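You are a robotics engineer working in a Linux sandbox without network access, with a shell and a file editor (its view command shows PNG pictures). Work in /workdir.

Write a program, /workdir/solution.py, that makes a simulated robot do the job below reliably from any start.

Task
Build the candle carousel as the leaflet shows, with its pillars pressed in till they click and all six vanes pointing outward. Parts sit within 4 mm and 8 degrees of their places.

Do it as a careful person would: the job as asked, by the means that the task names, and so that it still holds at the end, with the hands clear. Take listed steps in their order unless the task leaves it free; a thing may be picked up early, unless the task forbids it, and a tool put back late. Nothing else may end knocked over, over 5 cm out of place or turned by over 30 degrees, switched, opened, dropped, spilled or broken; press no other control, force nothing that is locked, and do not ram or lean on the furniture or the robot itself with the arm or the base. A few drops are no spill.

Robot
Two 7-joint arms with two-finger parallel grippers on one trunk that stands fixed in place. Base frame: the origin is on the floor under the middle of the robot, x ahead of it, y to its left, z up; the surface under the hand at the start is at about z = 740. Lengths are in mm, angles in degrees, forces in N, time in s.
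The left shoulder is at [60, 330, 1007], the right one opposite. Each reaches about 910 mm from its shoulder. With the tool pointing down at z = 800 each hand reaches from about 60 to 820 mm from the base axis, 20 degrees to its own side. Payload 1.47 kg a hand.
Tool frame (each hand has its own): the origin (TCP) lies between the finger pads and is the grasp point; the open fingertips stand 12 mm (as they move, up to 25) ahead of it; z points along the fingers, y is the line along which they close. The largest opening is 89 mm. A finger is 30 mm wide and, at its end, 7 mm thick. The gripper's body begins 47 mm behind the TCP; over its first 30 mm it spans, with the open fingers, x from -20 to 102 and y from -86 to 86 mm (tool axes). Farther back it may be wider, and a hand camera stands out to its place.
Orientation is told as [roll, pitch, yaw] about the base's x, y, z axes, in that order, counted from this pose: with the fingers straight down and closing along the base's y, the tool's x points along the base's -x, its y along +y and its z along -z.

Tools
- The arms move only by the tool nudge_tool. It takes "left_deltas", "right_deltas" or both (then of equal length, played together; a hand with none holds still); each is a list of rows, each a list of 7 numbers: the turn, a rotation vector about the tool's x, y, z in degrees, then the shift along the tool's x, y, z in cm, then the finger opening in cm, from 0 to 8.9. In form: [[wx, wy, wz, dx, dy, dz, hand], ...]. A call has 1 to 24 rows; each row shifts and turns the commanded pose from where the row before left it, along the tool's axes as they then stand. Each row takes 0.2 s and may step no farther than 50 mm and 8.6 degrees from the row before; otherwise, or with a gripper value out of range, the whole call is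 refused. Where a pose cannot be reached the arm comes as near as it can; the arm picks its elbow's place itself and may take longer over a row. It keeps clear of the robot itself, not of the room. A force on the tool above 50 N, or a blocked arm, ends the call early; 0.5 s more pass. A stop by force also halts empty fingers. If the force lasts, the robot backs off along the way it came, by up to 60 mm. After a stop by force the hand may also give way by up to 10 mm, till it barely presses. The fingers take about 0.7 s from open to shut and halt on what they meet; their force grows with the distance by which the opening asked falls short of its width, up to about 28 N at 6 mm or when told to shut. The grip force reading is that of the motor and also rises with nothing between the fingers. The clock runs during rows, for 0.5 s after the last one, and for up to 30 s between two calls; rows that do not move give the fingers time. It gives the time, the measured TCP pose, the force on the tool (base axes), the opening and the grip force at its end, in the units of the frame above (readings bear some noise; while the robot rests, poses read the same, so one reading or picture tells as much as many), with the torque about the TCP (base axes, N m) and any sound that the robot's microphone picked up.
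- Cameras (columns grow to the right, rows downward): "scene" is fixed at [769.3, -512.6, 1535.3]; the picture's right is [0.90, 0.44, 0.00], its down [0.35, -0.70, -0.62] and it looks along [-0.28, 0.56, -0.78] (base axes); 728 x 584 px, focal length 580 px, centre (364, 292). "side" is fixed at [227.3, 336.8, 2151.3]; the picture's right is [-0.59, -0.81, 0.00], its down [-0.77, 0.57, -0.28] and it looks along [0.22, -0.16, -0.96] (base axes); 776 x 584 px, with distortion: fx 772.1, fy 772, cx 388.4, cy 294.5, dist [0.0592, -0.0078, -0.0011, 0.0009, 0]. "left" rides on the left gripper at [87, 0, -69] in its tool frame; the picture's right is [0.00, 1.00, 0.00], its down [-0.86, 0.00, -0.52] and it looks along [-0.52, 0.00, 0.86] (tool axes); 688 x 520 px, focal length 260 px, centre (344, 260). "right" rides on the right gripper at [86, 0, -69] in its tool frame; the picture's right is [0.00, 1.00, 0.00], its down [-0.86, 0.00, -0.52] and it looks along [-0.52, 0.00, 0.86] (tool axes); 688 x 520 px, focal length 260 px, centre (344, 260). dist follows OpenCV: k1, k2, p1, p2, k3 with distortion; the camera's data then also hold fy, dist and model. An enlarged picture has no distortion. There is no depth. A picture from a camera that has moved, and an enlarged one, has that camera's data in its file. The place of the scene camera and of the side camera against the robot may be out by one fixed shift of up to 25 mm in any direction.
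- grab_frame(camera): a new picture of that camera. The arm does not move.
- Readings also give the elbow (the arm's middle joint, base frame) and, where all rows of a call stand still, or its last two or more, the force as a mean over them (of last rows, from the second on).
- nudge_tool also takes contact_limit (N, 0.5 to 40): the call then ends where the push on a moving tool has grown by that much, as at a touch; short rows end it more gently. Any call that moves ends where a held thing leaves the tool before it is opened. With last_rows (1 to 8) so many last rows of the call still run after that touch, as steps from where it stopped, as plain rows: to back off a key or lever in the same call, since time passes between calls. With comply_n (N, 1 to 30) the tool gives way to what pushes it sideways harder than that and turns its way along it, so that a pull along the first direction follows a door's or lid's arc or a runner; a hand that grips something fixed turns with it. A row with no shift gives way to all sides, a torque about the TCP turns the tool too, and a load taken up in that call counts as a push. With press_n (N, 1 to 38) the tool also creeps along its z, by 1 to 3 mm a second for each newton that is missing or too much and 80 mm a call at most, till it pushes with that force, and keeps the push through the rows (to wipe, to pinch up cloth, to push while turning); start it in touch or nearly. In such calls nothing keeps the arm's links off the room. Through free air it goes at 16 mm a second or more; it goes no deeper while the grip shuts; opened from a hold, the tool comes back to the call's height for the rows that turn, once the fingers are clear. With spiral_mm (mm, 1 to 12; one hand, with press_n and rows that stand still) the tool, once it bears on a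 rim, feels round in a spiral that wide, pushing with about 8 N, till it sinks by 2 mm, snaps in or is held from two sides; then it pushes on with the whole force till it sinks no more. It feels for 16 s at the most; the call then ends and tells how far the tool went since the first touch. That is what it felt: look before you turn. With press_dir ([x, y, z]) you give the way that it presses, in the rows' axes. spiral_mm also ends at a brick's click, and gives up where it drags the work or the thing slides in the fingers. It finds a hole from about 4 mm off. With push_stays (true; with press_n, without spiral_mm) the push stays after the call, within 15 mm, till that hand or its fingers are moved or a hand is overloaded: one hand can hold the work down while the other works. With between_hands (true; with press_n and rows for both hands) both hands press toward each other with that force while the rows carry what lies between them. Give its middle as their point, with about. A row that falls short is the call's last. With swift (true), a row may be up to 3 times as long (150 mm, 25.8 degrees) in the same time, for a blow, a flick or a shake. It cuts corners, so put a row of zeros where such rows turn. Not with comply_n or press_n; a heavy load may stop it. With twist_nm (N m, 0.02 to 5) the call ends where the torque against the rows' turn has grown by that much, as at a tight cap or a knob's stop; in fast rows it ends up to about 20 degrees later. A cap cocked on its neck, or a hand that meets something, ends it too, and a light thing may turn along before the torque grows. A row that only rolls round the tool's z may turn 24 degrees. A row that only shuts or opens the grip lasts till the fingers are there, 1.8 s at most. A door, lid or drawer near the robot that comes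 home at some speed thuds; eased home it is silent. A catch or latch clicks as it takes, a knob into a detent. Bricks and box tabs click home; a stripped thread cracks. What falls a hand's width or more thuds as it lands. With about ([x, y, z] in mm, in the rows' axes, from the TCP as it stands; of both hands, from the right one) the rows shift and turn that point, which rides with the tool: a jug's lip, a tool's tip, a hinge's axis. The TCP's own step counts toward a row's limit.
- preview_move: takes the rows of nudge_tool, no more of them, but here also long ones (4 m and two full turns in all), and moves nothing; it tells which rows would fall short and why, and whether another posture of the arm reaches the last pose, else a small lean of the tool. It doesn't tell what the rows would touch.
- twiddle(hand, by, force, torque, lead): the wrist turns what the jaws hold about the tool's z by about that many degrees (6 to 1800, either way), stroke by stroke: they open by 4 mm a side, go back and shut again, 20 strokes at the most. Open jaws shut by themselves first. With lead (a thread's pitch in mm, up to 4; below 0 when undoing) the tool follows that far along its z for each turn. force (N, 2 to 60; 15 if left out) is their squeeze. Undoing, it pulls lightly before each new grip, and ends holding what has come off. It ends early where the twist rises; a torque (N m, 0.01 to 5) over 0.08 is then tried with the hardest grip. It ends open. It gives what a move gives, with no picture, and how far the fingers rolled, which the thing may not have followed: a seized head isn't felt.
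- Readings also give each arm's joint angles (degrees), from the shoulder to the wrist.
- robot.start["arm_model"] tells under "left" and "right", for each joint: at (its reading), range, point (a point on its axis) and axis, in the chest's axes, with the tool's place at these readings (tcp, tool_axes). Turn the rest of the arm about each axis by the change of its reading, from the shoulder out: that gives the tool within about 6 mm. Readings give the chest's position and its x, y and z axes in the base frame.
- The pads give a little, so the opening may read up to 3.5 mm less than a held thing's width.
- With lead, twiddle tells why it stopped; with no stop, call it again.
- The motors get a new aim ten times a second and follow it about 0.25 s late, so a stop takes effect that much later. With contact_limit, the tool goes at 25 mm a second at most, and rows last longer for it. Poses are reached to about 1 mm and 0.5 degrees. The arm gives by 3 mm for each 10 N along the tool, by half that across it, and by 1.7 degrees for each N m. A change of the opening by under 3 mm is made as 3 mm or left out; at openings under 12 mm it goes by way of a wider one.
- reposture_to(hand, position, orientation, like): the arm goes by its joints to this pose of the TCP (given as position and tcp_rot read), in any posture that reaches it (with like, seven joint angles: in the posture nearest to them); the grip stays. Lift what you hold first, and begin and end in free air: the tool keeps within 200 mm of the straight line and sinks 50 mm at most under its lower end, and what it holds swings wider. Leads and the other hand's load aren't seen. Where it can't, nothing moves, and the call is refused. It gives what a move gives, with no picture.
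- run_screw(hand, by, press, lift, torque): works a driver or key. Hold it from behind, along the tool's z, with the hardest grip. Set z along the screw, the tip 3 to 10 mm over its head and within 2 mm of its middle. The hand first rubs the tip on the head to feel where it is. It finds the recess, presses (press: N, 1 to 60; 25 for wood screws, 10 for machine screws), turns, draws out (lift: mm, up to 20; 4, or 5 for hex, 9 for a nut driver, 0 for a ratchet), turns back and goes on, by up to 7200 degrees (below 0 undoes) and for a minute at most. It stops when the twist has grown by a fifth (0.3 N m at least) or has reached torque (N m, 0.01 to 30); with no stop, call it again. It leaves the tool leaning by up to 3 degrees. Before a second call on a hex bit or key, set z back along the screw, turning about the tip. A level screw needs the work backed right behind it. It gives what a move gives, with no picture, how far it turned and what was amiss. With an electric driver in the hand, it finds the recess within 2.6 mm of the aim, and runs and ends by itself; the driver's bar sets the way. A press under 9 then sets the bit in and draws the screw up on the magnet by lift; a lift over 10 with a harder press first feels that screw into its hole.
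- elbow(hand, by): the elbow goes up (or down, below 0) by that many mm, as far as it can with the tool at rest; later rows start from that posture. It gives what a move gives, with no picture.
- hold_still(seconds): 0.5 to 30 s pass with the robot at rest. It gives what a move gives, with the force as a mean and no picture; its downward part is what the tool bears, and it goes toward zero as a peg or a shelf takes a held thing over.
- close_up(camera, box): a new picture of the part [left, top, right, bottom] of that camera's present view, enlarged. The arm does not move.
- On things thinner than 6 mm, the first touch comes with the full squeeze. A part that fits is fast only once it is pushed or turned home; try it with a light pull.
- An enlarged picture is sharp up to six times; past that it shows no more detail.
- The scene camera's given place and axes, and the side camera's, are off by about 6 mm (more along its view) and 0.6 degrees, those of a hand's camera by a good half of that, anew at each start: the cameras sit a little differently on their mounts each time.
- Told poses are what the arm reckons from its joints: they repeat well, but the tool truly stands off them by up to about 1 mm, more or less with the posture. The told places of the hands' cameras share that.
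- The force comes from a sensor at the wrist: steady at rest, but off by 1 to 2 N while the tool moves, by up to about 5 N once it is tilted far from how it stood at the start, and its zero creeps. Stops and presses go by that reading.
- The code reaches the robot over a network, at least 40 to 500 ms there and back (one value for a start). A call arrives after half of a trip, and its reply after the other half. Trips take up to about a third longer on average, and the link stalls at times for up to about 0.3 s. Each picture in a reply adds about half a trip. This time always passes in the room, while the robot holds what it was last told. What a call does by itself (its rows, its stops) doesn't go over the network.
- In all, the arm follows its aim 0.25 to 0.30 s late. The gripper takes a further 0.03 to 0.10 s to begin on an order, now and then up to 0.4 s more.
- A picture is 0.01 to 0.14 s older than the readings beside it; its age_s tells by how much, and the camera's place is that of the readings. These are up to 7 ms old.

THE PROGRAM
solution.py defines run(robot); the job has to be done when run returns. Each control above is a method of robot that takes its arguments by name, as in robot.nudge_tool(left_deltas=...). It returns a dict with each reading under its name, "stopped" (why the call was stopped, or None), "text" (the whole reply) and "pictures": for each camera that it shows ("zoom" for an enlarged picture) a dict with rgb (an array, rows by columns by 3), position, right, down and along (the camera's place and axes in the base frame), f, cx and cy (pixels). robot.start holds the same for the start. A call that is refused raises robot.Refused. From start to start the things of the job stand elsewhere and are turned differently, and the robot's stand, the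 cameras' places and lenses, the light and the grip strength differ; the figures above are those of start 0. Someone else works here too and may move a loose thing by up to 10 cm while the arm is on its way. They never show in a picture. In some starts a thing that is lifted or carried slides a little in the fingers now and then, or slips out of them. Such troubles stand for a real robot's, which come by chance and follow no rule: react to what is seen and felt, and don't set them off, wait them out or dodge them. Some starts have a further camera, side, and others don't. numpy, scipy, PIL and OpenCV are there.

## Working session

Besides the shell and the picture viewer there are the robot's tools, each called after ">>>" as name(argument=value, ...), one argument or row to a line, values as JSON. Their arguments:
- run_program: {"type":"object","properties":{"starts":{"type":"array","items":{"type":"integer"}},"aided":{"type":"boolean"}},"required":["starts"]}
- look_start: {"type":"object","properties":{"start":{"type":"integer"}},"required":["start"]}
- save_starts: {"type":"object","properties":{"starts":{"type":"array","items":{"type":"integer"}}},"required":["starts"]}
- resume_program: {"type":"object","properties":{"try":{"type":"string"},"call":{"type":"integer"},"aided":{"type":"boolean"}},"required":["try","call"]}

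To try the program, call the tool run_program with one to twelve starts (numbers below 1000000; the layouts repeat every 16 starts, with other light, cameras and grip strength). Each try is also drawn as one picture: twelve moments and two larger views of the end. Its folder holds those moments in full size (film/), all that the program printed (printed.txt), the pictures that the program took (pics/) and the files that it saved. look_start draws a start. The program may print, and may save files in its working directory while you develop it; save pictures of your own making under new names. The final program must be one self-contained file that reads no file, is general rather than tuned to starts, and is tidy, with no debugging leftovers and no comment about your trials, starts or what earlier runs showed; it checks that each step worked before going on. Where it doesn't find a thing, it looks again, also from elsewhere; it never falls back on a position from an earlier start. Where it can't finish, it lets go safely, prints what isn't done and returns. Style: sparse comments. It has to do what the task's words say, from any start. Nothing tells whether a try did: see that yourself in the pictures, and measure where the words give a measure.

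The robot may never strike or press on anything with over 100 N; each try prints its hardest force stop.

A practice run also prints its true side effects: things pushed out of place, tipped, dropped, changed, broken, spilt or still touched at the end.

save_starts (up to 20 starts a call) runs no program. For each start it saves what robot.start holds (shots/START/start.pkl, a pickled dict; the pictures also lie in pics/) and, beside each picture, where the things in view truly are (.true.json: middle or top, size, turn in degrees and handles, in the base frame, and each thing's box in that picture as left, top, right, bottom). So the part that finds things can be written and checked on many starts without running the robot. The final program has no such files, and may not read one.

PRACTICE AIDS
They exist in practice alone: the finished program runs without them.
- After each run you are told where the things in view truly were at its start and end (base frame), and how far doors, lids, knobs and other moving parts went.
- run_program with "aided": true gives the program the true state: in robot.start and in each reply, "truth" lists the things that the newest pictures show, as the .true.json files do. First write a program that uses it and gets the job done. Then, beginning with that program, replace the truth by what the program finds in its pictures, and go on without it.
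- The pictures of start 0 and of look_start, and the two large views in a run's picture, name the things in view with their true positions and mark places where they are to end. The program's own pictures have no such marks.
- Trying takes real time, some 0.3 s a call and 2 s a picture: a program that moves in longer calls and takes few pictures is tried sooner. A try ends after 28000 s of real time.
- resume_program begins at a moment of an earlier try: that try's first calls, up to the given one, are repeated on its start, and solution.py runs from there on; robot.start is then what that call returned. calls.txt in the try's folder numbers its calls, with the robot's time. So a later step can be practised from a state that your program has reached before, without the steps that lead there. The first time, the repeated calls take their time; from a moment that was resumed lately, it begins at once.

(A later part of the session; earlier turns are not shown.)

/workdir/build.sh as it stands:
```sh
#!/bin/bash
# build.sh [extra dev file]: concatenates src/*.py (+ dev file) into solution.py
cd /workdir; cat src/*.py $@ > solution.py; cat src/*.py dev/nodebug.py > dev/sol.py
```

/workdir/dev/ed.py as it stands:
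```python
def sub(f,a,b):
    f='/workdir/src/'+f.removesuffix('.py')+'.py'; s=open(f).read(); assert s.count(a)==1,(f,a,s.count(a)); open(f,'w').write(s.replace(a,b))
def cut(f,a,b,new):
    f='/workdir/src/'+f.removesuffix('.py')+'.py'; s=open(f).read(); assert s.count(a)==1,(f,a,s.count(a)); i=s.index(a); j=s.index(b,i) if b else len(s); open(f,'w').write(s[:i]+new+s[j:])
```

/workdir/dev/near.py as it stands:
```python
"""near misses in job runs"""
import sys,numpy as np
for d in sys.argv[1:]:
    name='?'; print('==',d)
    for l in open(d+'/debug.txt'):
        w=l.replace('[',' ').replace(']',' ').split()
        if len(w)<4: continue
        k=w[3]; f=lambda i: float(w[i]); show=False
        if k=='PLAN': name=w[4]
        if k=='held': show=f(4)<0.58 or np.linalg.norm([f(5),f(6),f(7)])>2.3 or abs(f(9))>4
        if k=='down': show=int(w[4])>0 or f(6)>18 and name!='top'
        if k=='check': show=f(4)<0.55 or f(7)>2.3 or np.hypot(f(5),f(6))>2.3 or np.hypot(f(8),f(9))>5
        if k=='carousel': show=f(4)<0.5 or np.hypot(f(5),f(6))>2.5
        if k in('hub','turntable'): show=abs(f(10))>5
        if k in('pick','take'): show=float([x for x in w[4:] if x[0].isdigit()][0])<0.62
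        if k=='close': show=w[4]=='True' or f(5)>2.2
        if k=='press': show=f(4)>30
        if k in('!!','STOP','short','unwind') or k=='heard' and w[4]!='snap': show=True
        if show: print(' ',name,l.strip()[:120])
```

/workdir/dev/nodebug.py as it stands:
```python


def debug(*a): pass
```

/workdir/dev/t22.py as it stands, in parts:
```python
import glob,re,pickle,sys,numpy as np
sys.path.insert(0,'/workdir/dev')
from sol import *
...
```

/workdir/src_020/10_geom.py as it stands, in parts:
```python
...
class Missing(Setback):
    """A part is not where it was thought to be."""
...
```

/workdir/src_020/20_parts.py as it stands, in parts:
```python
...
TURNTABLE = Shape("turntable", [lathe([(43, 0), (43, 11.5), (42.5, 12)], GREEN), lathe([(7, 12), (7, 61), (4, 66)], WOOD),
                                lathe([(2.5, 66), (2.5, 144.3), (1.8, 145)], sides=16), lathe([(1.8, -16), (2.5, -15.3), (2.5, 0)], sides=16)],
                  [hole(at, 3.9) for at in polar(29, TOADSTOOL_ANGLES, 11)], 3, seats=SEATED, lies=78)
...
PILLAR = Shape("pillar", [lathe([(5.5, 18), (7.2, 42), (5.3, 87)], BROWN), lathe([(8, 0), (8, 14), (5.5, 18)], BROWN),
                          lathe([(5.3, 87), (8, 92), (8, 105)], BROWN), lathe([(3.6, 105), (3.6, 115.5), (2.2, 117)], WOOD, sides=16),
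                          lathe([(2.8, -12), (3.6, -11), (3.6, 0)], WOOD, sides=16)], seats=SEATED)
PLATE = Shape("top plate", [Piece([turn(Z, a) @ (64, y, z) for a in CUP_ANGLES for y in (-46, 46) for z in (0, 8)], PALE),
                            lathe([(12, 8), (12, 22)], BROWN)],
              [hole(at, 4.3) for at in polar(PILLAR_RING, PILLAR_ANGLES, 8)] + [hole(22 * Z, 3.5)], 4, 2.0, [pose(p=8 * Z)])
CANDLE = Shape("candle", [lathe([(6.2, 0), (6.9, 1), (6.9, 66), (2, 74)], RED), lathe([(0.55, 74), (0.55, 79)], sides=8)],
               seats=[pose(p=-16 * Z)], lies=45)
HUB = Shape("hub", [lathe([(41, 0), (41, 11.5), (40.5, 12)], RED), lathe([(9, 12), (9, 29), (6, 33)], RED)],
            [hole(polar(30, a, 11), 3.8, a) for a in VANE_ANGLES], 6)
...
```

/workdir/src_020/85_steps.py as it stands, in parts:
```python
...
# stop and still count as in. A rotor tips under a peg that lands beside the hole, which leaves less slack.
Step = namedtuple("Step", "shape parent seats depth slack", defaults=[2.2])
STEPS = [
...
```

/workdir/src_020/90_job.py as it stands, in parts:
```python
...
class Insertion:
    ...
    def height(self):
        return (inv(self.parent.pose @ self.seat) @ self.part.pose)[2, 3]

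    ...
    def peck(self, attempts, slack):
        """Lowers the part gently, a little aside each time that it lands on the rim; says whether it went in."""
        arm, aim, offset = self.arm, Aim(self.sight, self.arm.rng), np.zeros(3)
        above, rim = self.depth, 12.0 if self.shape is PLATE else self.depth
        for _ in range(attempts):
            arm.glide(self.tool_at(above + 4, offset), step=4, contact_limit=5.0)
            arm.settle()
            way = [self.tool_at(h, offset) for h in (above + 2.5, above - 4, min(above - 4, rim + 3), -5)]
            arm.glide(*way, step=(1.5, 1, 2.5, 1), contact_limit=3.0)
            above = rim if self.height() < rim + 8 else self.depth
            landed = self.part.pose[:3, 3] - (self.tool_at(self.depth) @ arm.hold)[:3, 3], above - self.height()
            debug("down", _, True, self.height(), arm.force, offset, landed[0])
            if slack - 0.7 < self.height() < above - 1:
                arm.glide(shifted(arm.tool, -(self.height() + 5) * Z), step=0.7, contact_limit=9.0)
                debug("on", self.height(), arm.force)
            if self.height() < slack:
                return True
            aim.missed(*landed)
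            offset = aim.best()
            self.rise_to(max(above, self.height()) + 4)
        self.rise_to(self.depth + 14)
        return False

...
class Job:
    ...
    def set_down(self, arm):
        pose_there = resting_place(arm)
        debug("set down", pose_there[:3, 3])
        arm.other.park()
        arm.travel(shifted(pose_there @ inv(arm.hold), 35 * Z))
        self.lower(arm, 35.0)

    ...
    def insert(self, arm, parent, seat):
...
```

View /workdir/v/a.png

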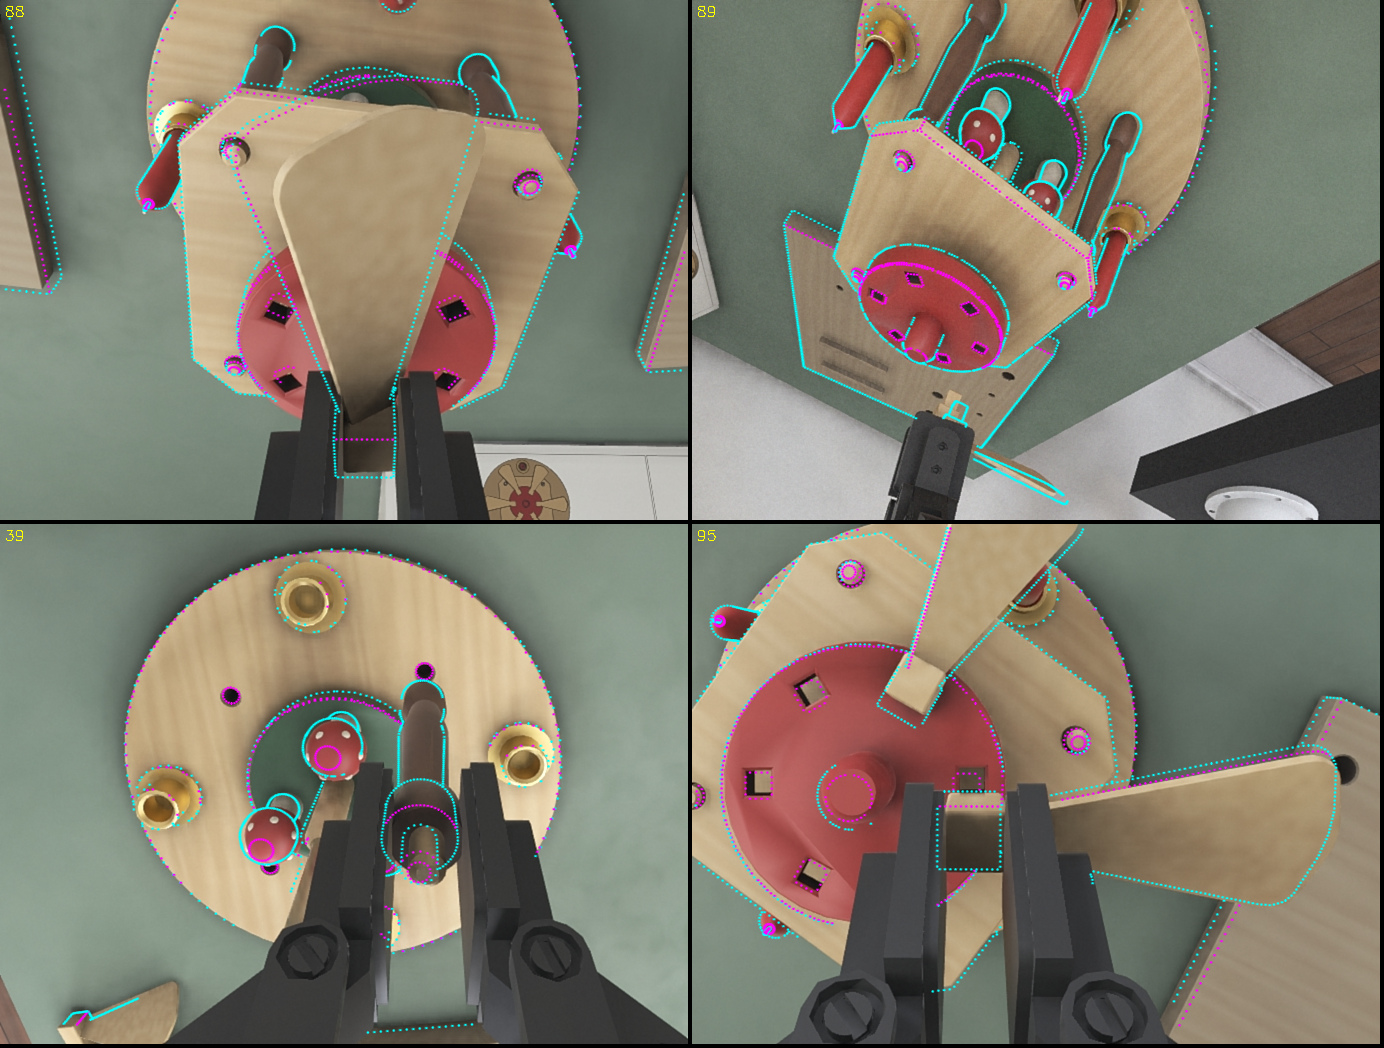

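```bash
cd /workdir/dev; cat > /tmp/e.py <<'EOF'
import sys; sys.path.insert(0,'/workdir/dev')
from ed import *
sub('85_steps','defaults=[2.2]','defaults=[3.0]')
sub('90_job','if slack - 0.7 < self.height() < above - 1:','if slack / 2 < self.height() < above - 1:')
EOF
python3 /tmp/e.py; cat > setdown.py <<'EOF'


# practice only: sets some parts down on the table after picking them, so that they have to be found and taken again
QUOTA = {TURNTABLE: 1, PILLAR: 2, CANDLE: 2, HUB: 1, PLATE: 1}
_deliver = Job.deliver
def _d(self, step, planned):
    arm = next(arm for arm in self.arms if arm.held)
    part = arm.held
    if QUOTA.get(step.shape) and not getattr(self, "just", None) is step.shape:
        QUOTA[step.shape] -= 1
        self.just = step.shape
        self.set_down(arm)
        raise Missing(part, "TEST set down " + step.shape.name)
    _deliver(self, step, planned)
    self.just = None
Job.deliver = _d
EOF
cd ..; ./build.sh dev/rec.py dev/setdown.py
```

```text
(no output)
```

>>> run_program(
  starts=[33,35,38,40,42,45],
  aided=true,
)

```text
start 33: the program ran to its end; ended at 1737 s after 812 calls; force stops 0; side effects: none; picture: runs/021_start33/film.png
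truly, at the start (base frame, mm): carousel base middle [512.0, 113.0, 758.0], turned -90.0 degrees; green turntable middle [561.0, 307.0, 823.0], turned -100.0 degrees; red toadstool middle [352.0, 555.0, 750.0], turned 78.0 degrees; red toadstool middle [307.0, 487.0, 763.0], turned -14.0 degrees; red toadstool middle [316.0, 420.0, 763.0], turned 135.0 degrees; carousel top plate middle [566.0, 452.0, 777.0], turned -100.0 degrees; red fan hub middle [447.0, 337.0, 774.0], turned -100.0 degrees; fan vane middle [330.0, -90.0, 755.0], turned -68.0 degrees; fan vane middle [366.0, -257.0, 755.0], turned -45.0 degrees; fan vane middle [443.0, -116.0, 763.0], turned -81.0 degrees; fan vane middle [461.0, -229.0, 763.0], turned -81.0 degrees; fan vane middle [540.0, -326.0, 751.0], turned 12.0 degrees; fan vane middle [531.0, -218.0, 763.0], turned -81.0 degrees; thin red candle middle [460.0, 510.0, 779.0], turned -100.0 degrees; thin red candle middle [449.0, 452.0, 779.0], turned -100.0 degrees; thin red candle middle [367.0, 355.0, 779.0], turned -100.0 degrees
truly, at the end (base frame, mm): carousel base middle [512.0, 114.0, 758.0], turned -90.0 degrees; green turntable middle [512.0, 114.0, 827.0], turned -135.0 degrees; red toadstool middle [519.0, 141.0, 787.0], turned 114.0 degrees; red toadstool middle [485.0, 107.0, 787.0], turned -70.0 degrees; red toadstool middle [531.0, 94.0, 787.0], turned 67.0 degrees; carousel top plate middle [512.0, 114.0, 876.0], turned -180.0 degrees; red fan hub middle [511.0, 114.0, 913.0], turned -112.0 degrees; fan vane middle [535.0, 173.0, 912.0], turned 68.0 degrees; fan vane middle [551.0, 63.0, 912.0], turned -52.0 degrees; fan vane middle [488.0, 54.0, 912.0], turned -112.0 degrees; fan vane middle [575.0, 123.0, 912.0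], turned 8.0 degrees; fan vane middle [448.0, 104.0, 912.0], turned -172.0 degrees; fan vane middle [472.0, 164.0, 912.0], turned 128.0 degrees; thin red candle middle [512.0, 26.0, 797.0], turned 121.0 degrees; thin red candle middle [511.0, 202.0, 797.0], turned -93.0 degrees; thin red candle middle [600.0, 114.0, 797.0], turned -114.0 degrees
 219.2 c104 p18 !! Setback: TEST set down turntable
 577.0 c264 p42 !! Setback: TEST set down pillar
 717.9 c330 p51 !! Setback: TEST set down pillar
 989.6 c474 p76 !! Setback: no place to set the top plate down
1042.7 c495 p79 !! Setback: no place to set the candle down
1097.6 c518 p83 !! Setback: no place to set the candle down
1257.8 c594 p95 !! Setback: TEST set down hub
1736.8 c812 p128 !! The carousel is built.
cpu 210 pics 129 mem 454

start 35: the program ran to its end; ended at 1555 s after 763 calls; force stops 0; side effects: none; picture: runs/021_start35/film.png
truly, at the start (base frame, mm): carousel base middle [591.0, 58.0, 758.0], turned -132.0 degrees; green turntable middle [735.0, 295.0, 823.0], turned -93.0 degrees; red toadstool middle [551.0, 488.0, 772.0], turned -93.0 degrees; red toadstool middle [470.0, 483.0, 763.0], turned 14.0 degrees; red toadstool middle [492.0, 388.0, 750.0], turned 89.0 degrees; carousel top plate middle [723.0, 440.0, 777.0], turned -93.0 degrees; red fan hub middle [618.0, 312.0, 774.0], turned -93.0 degrees; fan vane middle [484.0, -186.0, 755.0], turned 22.0 degrees; fan vane middle [524.0, -302.0, 763.0], turned -87.0 degrees; fan vane middle [587.0, -183.0, 763.0], turned -87.0 degrees; fan vane middle [593.0, -298.0, 763.0], turned -87.0 degrees; fan vane middle [657.0, -179.0, 763.0], turned -87.0 degrees; fan vane middle [753.0, -379.0, 755.0], turned 24.0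 degrees; thin red candle middle [611.0, 484.0, 779.0], turned -93.0 degrees; thin red candle middle [607.0, 426.0, 779.0], turned -93.0 degrees; thin red candle middle [537.0, 320.0, 779.0], turned -93.0 degrees
truly, at the end (base frame, mm): carousel base middle [591.0, 58.0, 758.0], turned -132.0 degrees; green turntable middle [591.0, 58.0, 827.0], turned -127.0 degrees; red toadstool middle [565.0, 47.0, 787.0], turned -97.0 degrees; red toadstool middle [613.0, 41.0, 787.0], turned -161.0 degrees; red toadstool middle [594.0, 86.0, 787.0], turned 131.0 degrees; carousel top plate middle [591.0, 58.0, 876.0], turned -42.0 degrees; red fan hub middle [591.0, 58.0, 913.0], turned -43.0 degrees; fan vane middle [605.0, 121.0, 912.0], turned 77.0 degrees; fan vane middle [652.0, 77.0, 912.0], turned 17.0 degrees; fan vane middle [544.0, 102.0, 912.0], turned 137.0 degrees; fan vane middle [529.0, 39.0, 912.0], turned -163.0 degrees; fan vane middle [638.0, 14.0, 912.0], turned -43.0 degrees; fan vane middle [576.0, -5.0, 912.0], turned -103.0 degrees; thin red candle middle [532.0, -8.0, 797.0], turned 40.0 degrees; thin red candle middle [657.0, 0.0, 797.0], turned 174.0 degrees; thin red candle middle [525.0, 117.0, 797.0], turned 40.0 degrees
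 186.1 c101 p18 !! Setback: no place to set the turntable down
 427.4 c210 p34 !! Setback: no place to set the pillar down
 493.9 c240 p38 !! Setback: no place to set the pillar down
 769.2 c376 p57 !! Setback: no place to set the top plate down
 846.5 c407 p60 !! Setback: TEST set down candle
 947.7 c453 p67 !! Setback: TEST set down candle
1138.1 c544 p82 !! Setback: TEST set down hub
1159.6 c558 p85 !! Setback: the hub is no longer where it was
1555.3 c757 p117 !! The carousel is built.
cpu 215 pics 118 mem 438

start 38: the program ran to its end; ended at 1816 s after 899 calls; force stops 0; side effects: none; picture: runs/021_start38/film.png
truly, at the start (base frame, mm): carousel base middle [495.0, -24.0, 758.0], turned -95.0 degrees; green turntable middle [575.0, 178.0, 823.0], turned -94.0 degrees; red toadstool middle [320.0, 388.0, 763.0], turned -48.0 degrees; red toadstool middle [318.0, 326.0, 763.0], turned 2.0 degrees; red toadstool middle [317.0, 137.0, 763.0], turned 85.0 degrees; carousel top plate middle [564.0, 323.0, 777.0], turned -94.0 degrees; red fan hub middle [459.0, 195.0, 774.0], turned -94.0 degrees; fan vane middle [331.0, -381.0, 752.0], turned 74.0 degrees; fan vane middle [380.0, -375.0, 763.0], turned -87.0 degrees; fan vane middle [443.0, -256.0, 763.0], turned -87.0 degrees; fan vane middle [450.0, -371.0, 763.0], turned -87.0 degrees; fan vane middle [513.0, -251.0, 763.0], turned -86.0 degrees; fan vane middle [478.0, -482.0, 752.0], turned -7.0 degrees; thin red candle middle [452.0, 368.0, 779.0], turned -94.0 degrees; thin red candle middle [448.0, 310.0, 779.0], turned -94.0 degrees; thin red candle middle [377.0, 205.0, 779.0], turned -94.0 degrees
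truly, at the end (base frame, mm): carousel base middle [495.0, -24.0, 758.0], turned -95.0 degrees; green turntable middle [495.0, -24.0, 827.0], turned -172.0 degrees; red toadstool middle [469.0, -14.0, 787.0], turned 165.0 degrees; red toadstool middle [517.0, -7.0, 787.0], turned -153.0 degrees; red toadstool middle [499.0, -52.0, 787.0], turned 114.0 degrees; carousel top plate middle [496.0, -24.0, 876.0], turned 85.0 degrees; red fan hub middle [495.0, -24.0, 913.0], turned -120.0 degrees; fan vane middle [431.0, -24.0, 912.0], turned -180.0 degrees; fan vane middle [527.0, 32.0, 912.0], turned 60.0 degrees; fan vane middle [559.0, -23.0, 912.0], turned 0.0 degrees; fan vane middle [462.0, 31.0, 912.0], turned 120.0 degrees; fan vane middle [463.0, -80.0, 912.0], turned -120.0 degrees; fan vane middle [527.0, -79.0, 912.0], turned -60.0 degrees; thin red candle middle [503.0, 64.0, 797.0], turned 53.0 degrees; thin red candle middle [583.0, -31.0, 797.0], turned -58.0 degrees; thin red candle middle [488.0, -112.0, 797.0], turned -158.0 degrees
 179.3 c102 p18 !! Setback: TEST set down turntable
 225.2 c125 p21 !! Setback: the turntable is no longer where it was
 564.3 c277 p42 !! Setback: TEST set down pillar
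 673.2 c331 p49 !! Setback: TEST set down pillar
 929.5 c476 p74 !! Setback: no place to set the top plate down
 993.1 c502 p77 !! Setback: TEST set down candle
1102.8 c552 p85 !! Setback: TEST set down candle
1277.7 c638 p100 !! Setback: TEST set down hub
1815.9 c899 p138 !! The carousel is built.
cpu 226 pics 139 mem 464

start 40: the program ran to its end; ended at 1505 s after 856 calls; force stops 0; side effects: none; picture: runs/021_start40/film.png
truly, at the start (base frame, mm): carousel base middle [465.0, 51.0, 758.0], turned -82.0 degrees; green turntable middle [532.0, 284.0, 823.0], turned -90.0 degrees; red toadstool middle [338.0, 467.0, 772.0], turned -90.0 degrees; red toadstool middle [338.0, 409.0, 772.0], turned -90.0 degrees; red toadstool middle [298.0, 410.0, 763.0], turned 79.0 degrees; carousel top plate middle [513.0, 428.0, 777.0], turned -90.0 degrees; red fan hub middle [435.0, 306.0, 774.0], turned 89.0 degrees; fan vane middle [328.0, -208.0, 763.0], turned -98.0 degrees; fan vane middle [313.0, -322.0, 763.0], turned -98.0 degrees; fan vane middle [398.0, -217.0, 763.0], turned -98.0 degrees; fan vane middle [379.0, -410.0, 755.0], turned 39.0 degrees; fan vane middle [467.0, -227.0, 763.0], turned -98.0 degrees; fan vane middle [407.0, -138.0, 752.0], turned 168.0 degrees; thin red candle middle [398.0, 467.0, 779.0], turned -90.0 degrees; thin red candle middle [398.0, 409.0, 779.0], turned -90.0 degrees; thin red candle middle [333.0, 299.0, 779.0], turned -90.0 degrees
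truly, at the end (base frame, mm): carousel base middle [465.0, 51.0, 758.0], turned -82.0 degrees; green turntable middle [465.0, 52.0, 827.0], turned -4.0 degrees; red toadstool middle [488.0, 36.0, 787.0], turned -154.0 degrees; red toadstool middle [440.0, 40.0, 787.0], turned 177.0 degrees; red toadstool middle [467.0, 79.0, 787.0], turned 156.0 degrees; carousel top plate middle [464.0, 52.0, 876.0], turned -82.0 degrees; red fan hub middle [465.0, 51.0, 913.0], turned -15.0 degrees; fan vane middle [482.0, -11.0, 912.0], turned -75.0 degrees; fan vane middle [448.0, 113.0, 912.0], turned 105.0 degrees; fan vane middle [527.0, 35.0, 912.0], turned -15.0 degrees; fan vane middle [511.0, 97.0, 912.0], turned 45.0 degrees; fan vane middle [403.0, 68.0, 912.0], turned 165.0 degrees; fan vane middle [420.0, 6.0, 912.0], turned -135.0 degrees; thin red candle middle [478.0, -36.0, 797.0], turned -176.0 degrees; thin red candle middle [378.0, 39.0, 797.0], turned 95.0 degrees; thin red candle middle [453.0, 138.0, 797.0], turned 20.0 degrees
 179.8 c106 p18 !! Setback: TEST set down turntable
 407.7 c228 p37 !! Setback: TEST set down pillar
 502.3 c289 p47 !! Setback: TEST set down pillar
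 701.9 c418 p69 !! Setback: no place to set the top plate down
 779.3 c453 p72 !! Setback: TEST set down candle
 869.0 c502 p79 !! Setback: TEST set down candle
1112.6 c634 p97 !! Setback: TEST set down hub
1504.7 c856 p131 !! The carousel is built.
cpu 194 pics 132 mem 488

start 42: the program ran to its end; ended at 1602 s after 836 calls; force stops 0; side effects: none; picture: runs/021_start42/film.png
truly, at the start (base frame, mm): carousel base middle [524.0, 11.0, 758.0], turned -99.0 degrees; green turntable middle [577.0, 236.0, 823.0], turned -97.0 degrees; red toadstool middle [405.0, 440.0, 772.0], turned -97.0 degrees; red toadstool middle [363.0, 424.0, 763.0], turned -106.0 degrees; red toadstool middle [317.0, 267.0, 763.0], turned -52.0 degrees; carousel top plate middle [574.0, 382.0, 777.0], turned -97.0 degrees; red fan hub middle [445.0, 219.0, 774.0], turned -94.0 degrees; fan vane middle [336.0, -151.0, 755.0], turned -53.0 degrees; fan vane middle [449.0, -415.0, 755.0], turned 110.0 degrees; fan vane middle [431.0, -204.0, 763.0], turned -92.0 degrees; fan vane middle [428.0, -319.0, 763.0], turned -92.0 degrees; fan vane middle [336.0, -290.0, 755.0], turned 13.0 degrees; fan vane middle [498.0, -321.0, 763.0], turned -92.0 degrees; thin red candle middle [465.0, 433.0, 779.0], turned -97.0 degrees; thin red candle middle [458.0, 376.0, 779.0], turned -97.0 degrees; thin red candle middle [381.0, 274.0, 779.0], turned -97.0 degrees
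truly, at the end (base frame, mm): carousel base middle [524.0, 11.0, 758.0], turned -99.0 degrees; green turntable middle [524.0, 12.0, 827.0], turned -107.0 degrees; red toadstool middle [517.0, 39.0, 787.0], turned -100.0 degrees; red toadstool middle [550.0, 3.0, 787.0], turned -72.0 degrees; red toadstool middle [503.0, -8.0, 787.0], turned -161.0 degrees; carousel top plate middle [523.0, 11.0, 876.0], turned -9.0 degrees; red fan hub middle [524.0, 12.0, 913.0], turned 87.0 degrees; fan vane middle [578.0, -23.0, 912.0], turned -33.0 degrees; fan vane middle [466.0, -17.0, 912.0], turned -153.0 degrees; fan vane middle [581.0, 41.0, 912.0], turned 27.0 degrees; fan vane middle [520.0, -52.0, 912.0], turned -93.0 degrees; fan vane middle [527.0, 76.0, 912.0], turned 87.0 degrees; fan vane middle [470.0, 47.0, 912.0], turned 147.0 degrees; thin red candle middle [538.0, 98.0, 797.0], turned 119.0 degrees; thin red candle middle [510.0, -75.0, 797.0], turned -123.0 degrees; thin red candle middle [437.0, 26.0, 797.0], turned 72.0 degrees
 182.4 c101 p18 !! Setback: TEST set down turntable
 457.0 c235 p40 !! Setback: no place to set the pillar down
 525.1 c271 p44 !! Setback: TEST set down pillar
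 601.0 c318 p52 !! Setback: a pillar is not in its place
 854.6 c461 p74 !! Setback: no place to set the top plate down
 919.9 c487 p77 !! Setback: TEST set down candle
1007.3 c531 p84 !! Setback: TEST set down candle
1175.8 c618 p99 !! Setback: TEST set down hub
1601.4 c836 p131 !! The carousel is built.
cpu 203 pics 132 mem 473

start 45: the program ran to its end; ended at 1483 s after 763 calls; force stops 0; side effects: none; picture: runs/021_start45/film.png
truly, at the start (base frame, mm): carousel base middle [650.0, 99.0, 758.0], turned -91.0 degrees; green turntable middle [716.0, 324.0, 823.0], turned -90.0 degrees; red toadstool middle [541.0, 569.0, 763.0], turned -104.0 degrees; red toadstool middle [522.0, 449.0, 772.0], turned -90.0 degrees; red toadstool middle [467.0, 534.0, 763.0], turned -139.0 degrees; carousel top plate middle [697.0, 468.0, 777.0], turned -90.0 degrees; red fan hub middle [598.0, 304.0, 774.0], turned -23.0 degrees; fan vane middle [487.0, -69.0, 755.0], turned 21.0 degrees; fan vane middle [527.0, -286.0, 755.0], turned 75.0 degrees; fan vane middle [647.0, -323.0, 752.0], turned 152.0 degrees; fan vane middle [594.0, -215.0, 763.0], turned -88.0 degrees; fan vane middle [660.0, -97.0, 763.0], turned -88.0 degrees; fan vane middle [664.0, -212.0, 763.0], turned -88.0 degrees; thin red candle middle [583.0, 507.0, 779.0], turned -90.0 degrees; thin red candle middle [582.0, 449.0, 779.0], turned -90.0 degrees; thin red candle middle [517.0, 339.0, 779.0], turned -90.0 degrees
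truly, at the end (base frame, mm): carousel base middle [650.0, 99.0, 758.0], turned -91.0 degrees; green turntable middle [650.0, 99.0, 827.0], turned 0.0 degrees; red toadstool middle [626.0, 85.0, 787.0], turned -33.0 degrees; red toadstool middle [674.0, 85.0, 787.0], turned 106.0 degrees; red toadstool middle [650.0, 127.0, 787.0], turned 144.0 degrees; carousel top plate middle [650.0, 98.0, 876.0], turned -91.0 degrees; red fan hub middle [650.0, 99.0, 913.0], turned 138.0 degrees; fan vane middle [711.0, 119.0, 912.0], turned 18.0 degrees; fan vane middle [697.0, 56.0, 912.0], turned -42.0 degrees; fan vane middle [636.0, 36.0, 912.0], turned -102.0 degrees; fan vane middle [602.0, 142.0, 912.0], turned 138.0 degrees; fan vane middle [589.0, 79.0, 912.0], turned -162.0 degrees; fan vane middle [663.0, 162.0, 912.0], turned 78.0 degrees; thin red candle middle [562.0, 100.0, 797.0], turned 163.0 degrees; thin red candle middle [652.0, 187.0, 797.0], turned 115.0 degrees; thin red candle middle [738.0, 97.0, 797.0], turned 147.0 degrees
 156.6 c94 p18 !! Setback: no place to set the turntable down
 340.3 c192 p34 !! Setback: TEST set down pillar
 418.1 c232 p41 !! Setback: no place to set the pillar down
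 625.3 c352 p60 !! Setback: no place to set the top plate down
 692.0 c378 p63 !! Setback: TEST set down candle
 819.1 c432 p71 !! Setback: TEST set down candle
1067.5 c546 p89 !! Setback: TEST set down hub
1483.3 c763 p121 !! The carousel is built.
cpu 259 pics 122 mem 472
```

```bash
cd /workdir && ls && wc -l src/* && cat build.sh && python3 dev/near.py runs/021* 2>&1 | head -120
```

```text
build.sh
dev
keep
mont.py
pics
runs
shots
solution.py
src
src_016
src_017
src_018
src_019
src_020
start0
truths.py
v
   147 src/10_geom.py
   162 src/20_parts.py
   123 src/30_kin.py
    78 src/40_world.py
   211 src/50_arm.py
   163 src/60_picture.py
   191 src/70_fit.py
   181 src/75_search.py
   301 src/80_grasps.py
    19 src/85_steps.py
   215 src/88_eyes.py
   373 src/90_job.py
  2164 total
#!/bin/bash
# build.sh [extra dev file]: concatenates src/*.py (+ dev file) into solution.py
cd /workdir; cat src/*.py $@ > solution.py; cat src/*.py dev/nodebug.py > dev/sol.py
== runs/021_start33
  turntable 196.5 c96 p18 unwind left [ 152.  -13. -148.  116.   -8.   53. -107.] [562. 307. 890.  -0.   0.  64.] [733.  -8. 885.  -
  turntable 219.2 c104 p18 !! Setback: TEST set down turntable
  turntable 283.1 c134 p24 close False 2.38
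  turntable 315.2 c151 p26 down 1 True -3.10 [0.1 0.3 0.4] [-1.  0.  0.] [ -1.3   0.2 -17.1]
  pillar 577.0 c264 p42 !! Setback: TEST set down pillar
  pillar 717.9 c330 p51 !! Setback: TEST set down pillar
  pillar 949.4 c451 p72 short right [  -3.  -24.  -33.  114.   -9.   80. -113.] [ 362. -598. 1114.   -0.   -8. -100.] [ 360. -600
  top 989.6 c474 p76 !! Setback: no place to set the top plate down
  candle 1042.7 c495 p79 !! Setback: no place to set the candle down
  candle 1097.6 c518 p83 !! Setback: no place to set the candle down
  hub 1257.8 c594 p95 !! Setback: TEST set down hub
  vane 1353.0 c642 p103 held 0.76 [ 0.2 -0.6 -2.6] [ 0.4  0.6 -0.2] 2
  vane 1474.9 c694 p111 held 0.80 [ 0.2 -0.   2.5] [-0.1  1.2  0.3] 1
  vane 1540.9 c718 p114 close False 2.33
  vane 1554.8 c726 p115 held 0.32 [-0.1  0.   0.2] [-0.   0.3  0.6] 1
  vane 1633.2 c761 p120 held 0.57 [ 0.4 -0.7 -0.9] [-0.6  0.  -0.1] 2
  vane 1736.8 c812 p128 !! The carousel is built.
== runs/021_start35
  turntable 186.1 c101 p18 !! Setback: no place to set the turntable down
  pillar 427.4 c210 p34 !! Setback: no place to set the pillar down
  pillar 493.9 c240 p38 !! Setback: no place to set the pillar down
  top 769.2 c376 p57 !! Setback: no place to set the top plate down
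  top 770.9 c377 p57 unwind left [ 165.  -48. -171.   67.   -7.   66.   36.] [ 723.  439.  849.    0.   -0. -138.] [594.  -7. 
  candle 846.5 c407 p60 !! Setback: TEST set down candle
  candle 947.7 c453 p67 !! Setback: TEST set down candle
  hub 1138.1 c544 p82 !! Setback: TEST set down hub
  hub 1159.6 c558 p85 pick hub 0.06 [ 0.  -0.3 -0. ] [-0.1 -0.  -0.1]
  hub 1159.6 c558 p85 !! Setback: the hub is no longer where it was
  vane 1555.3 c757 p117 !! The carousel is built.
== runs/021_start38
  turntable 179.3 c102 p18 !! Setback: TEST set down turntable
  turntable 216.2 c119 p20 short left [32. 47.  2. 73.  4. 33. 28.] [692. -99. 880. -18. -20. 177.] [ 695. -100.  891.  -19.  -21.  
  turntable 220.2 c121 p20 short left [32. 46.  3. 73.  4. 34. 27.] [ 697. -100.  901.  -19.  -21.  177.] [ 695. -100.  891.  -19.  
  turntable 225.2 c125 p21 pick turntable 0.47 [ 1.6  2.  -0.3] [ 1.1 -0.3 -1.5]
  turntable 225.2 c125 p21 !! Setback: the turntable is no longer where it was
  turntable 283.7 c156 p26 held 0.63 [ 2.1 -0.2 -1.7] [-0.2 -1.2 -0.4] 2
  turntable 306.0 c165 p26 down 1 True 10.41 [ 0.5 -0.1 -1.4] [-0.5  0.   0. ] [-0.7  0.  -3.6]
  turntable 315.0 c170 p26 down 2 True 10.97 [ 0.3  0.1 -0.7] [-0.5  0.5  0. ] [-0.6  0.4 -3. ]
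  turntable 321.8 c175 p27 held 0.70 [-0.1 -0.2  3.1] [-0.5 -0.6 -0.4] 1
  pillar 564.3 c277 p42 !! Setback: TEST set down pillar
  pillar 673.2 c331 p49 !! Setback: TEST set down pillar
  top 929.5 c476 p74 !! Setback: no place to set the top plate down
  candle 993.1 c502 p77 !! Setback: TEST set down candle
  candle 1033.9 c522 p81 held 0.74 [-0.8  0.   3.2] [-0.2 -3.7 -0. ] 1
  candle 1102.8 c552 p85 !! Setback: TEST set down candle
  hub 1277.7 c638 p100 !! Setback: TEST set down hub
  hub 1311.2 c658 p104 held 0.55 [-0.1 -0.4  0.3] [ 0.2  0.1 -0.1] 1
  vane 1370.5 c684 p107 held 0.68 [-0.1 -0.8  4. ] [-0.8 -0.2 -0.9] 1
  vane 1556.1 c770 p120 held 0.79 [ 0.4 -0.4  3.9] [-0.7  0.9  0.2] 1
  vane 1722.8 c850 p131 carousel 0.48 [ 0.2  1.5 -0.2] [-0.1  0.  -0.5]
  vane 1815.9 c899 p138 !! The carousel is built.
== runs/021_start40
  turntable 179.8 c106 p18 !! Setback: TEST set down turntable
  toadstool 326.2 c183 p30 held 0.57 [-0.1 -0.4 -0.5] [0.4 0.5 0.1] 1
  pillar 407.7 c228 p37 !! Setback: TEST set down pillar
  pillar 502.3 c289 p47 !! Setback: TEST set down pillar
  top 701.9 c418 p69 !! Setback: no place to set the top plate down
  top 731.9 c432 p70 down 1 True -0.20 [-0.3  0.3 -0.2] [ 0.  -0.5  0. ] [  1.   -1.  -42.2]
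  candle 779.3 c453 p72 !! Setback: TEST set down candle
  candle 869.0 c502 p79 !! Setback: TEST set down candle
  candle 927.7 c538 p84 down 1 True 11.75 [-0.3 -0.3  0.7] [-0.5  0.   0. ] [-0.9 -0.3 -4.2]
  candle 936.3 c543 p84 down 2 True 11.53 [-0.5 -0.2  0.6] [-1.5  1.   0. ] [-1.6  1.3 -4.5]
  candle 963.5 c557 p86 held 0.75 [ 3.4  0.1 -4. ] [-0.3 -0.8 -0.2] 2
  candle 1057.8 c605 p94 held 0.77 [-0.5 -0.3  3.1] [ 0.1 -2.2  0. ] 1
  hub 1112.6 c634 p97 !! Setback: TEST set down hub
  hub 1144.7 c656 p101 held 0.57 [-0.2 -0.2  0.1] [ 0.3 -0.3  0.2] 1
  vane 1504.7 c856 p131 !! The carousel is built.
== runs/021_start42
  turntable 182.4 c101 p18 !! Setback: TEST set down turntable
  pillar 457.0 c235 p40 !! Setback: no place to set the pillar down
  pillar 525.1 c271 p44 !! Setback: TEST set down pillar
  pillar 583.9 c306 p50 check 0.26 [ 1.8 -0.2  6.7] [-0.6  3.6  0.3]
  pillar 601.0 c318 p52 check 0.07 [ 0.   0.  -0.3] [-0.2  0.2 -0. ]
  pillar 601.0 c318 p52 !! Setback: a pillar is not in its place
  pillar 645.4 c342 p56 short right [-138.  -39.  148.   69.   45.   94.  -10.] [ 562.   -1.  969.   22.   21. -160.] [ 560.   -1
  top 854.6 c461 p74 !! Setback: no place to set the top plate down
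  candle 919.9 c487 p77 !! Setback: TEST set down candle
  candle 1007.3 c531 p84 !! Setback: TEST set down candle
  hub 1175.8 c618 p99 !! Setback: TEST set down hub
  vane 1601.4 c836 p131 !! The carousel is built.
== runs/021_start45
  turntable 156.6 c94 p18 !! Setback: no place to set the turntable down
  pillar 340.3 c192 p34 !! Setback: TEST set down pillar
  pillar 418.1 c232 p41 !! Setback: no place to set the pillar down
  top 625.3 c352 p60 !! Setback: no place to set the top plate down
  candle 692.0 c378 p63 !! Setback: TEST set down candle
  candle 739.5 c400 p67 held 0.68 [-0.4  0.2  3.6] [ 0.5 -1.6 -0.3] 1
  candle 819.1 c432 p71 !! Setback: TEST set down candle
  candle 864.2 c452 p75 held 0.65 [-0.5  0.2  3.4] [ 0.8 -2.2  0. ] 1
  candle 937.7 c488 p81 held 0.66 [-0.4  0.1  3.5] [ 0.  -1.7  0. ] 1
  candle 1004.9 c516 p85 held 0.58 [-0.3  0.3  3.8] [-0.4 -1.4 -0.4] 1
  hub 1067.5 c546 p89 !! Setback: TEST set down hub
  hub 1100.1 c567 p93 held 0.52 [-0.   0.5 -0. ] [-1.   0.8 -0. ] 1
  vane 1180.8 c610 p100 held 0.88 [0.4 0.2 0.7] [ 0.1 -4.2 -0.1] 1
  vane 1315.8 c677 p109 held 0.70 [-0.8  0.5  2.8] [-1.9 -0.6 -0.5] 2
  vane 1340.2 c686 p109 down 1 True -3.89 [ 0.4 -0.5  2.1] [-0.5  0.5  0. ] [ -0.2   0.3 -14.6]
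  vane 1419.2 c729 p116 held 0.75 [-0.2  0.4  4. ] [-0.6  0.3  0.2] 1
  vane 1483.3 c763 p121 !! The carousel is built.
```

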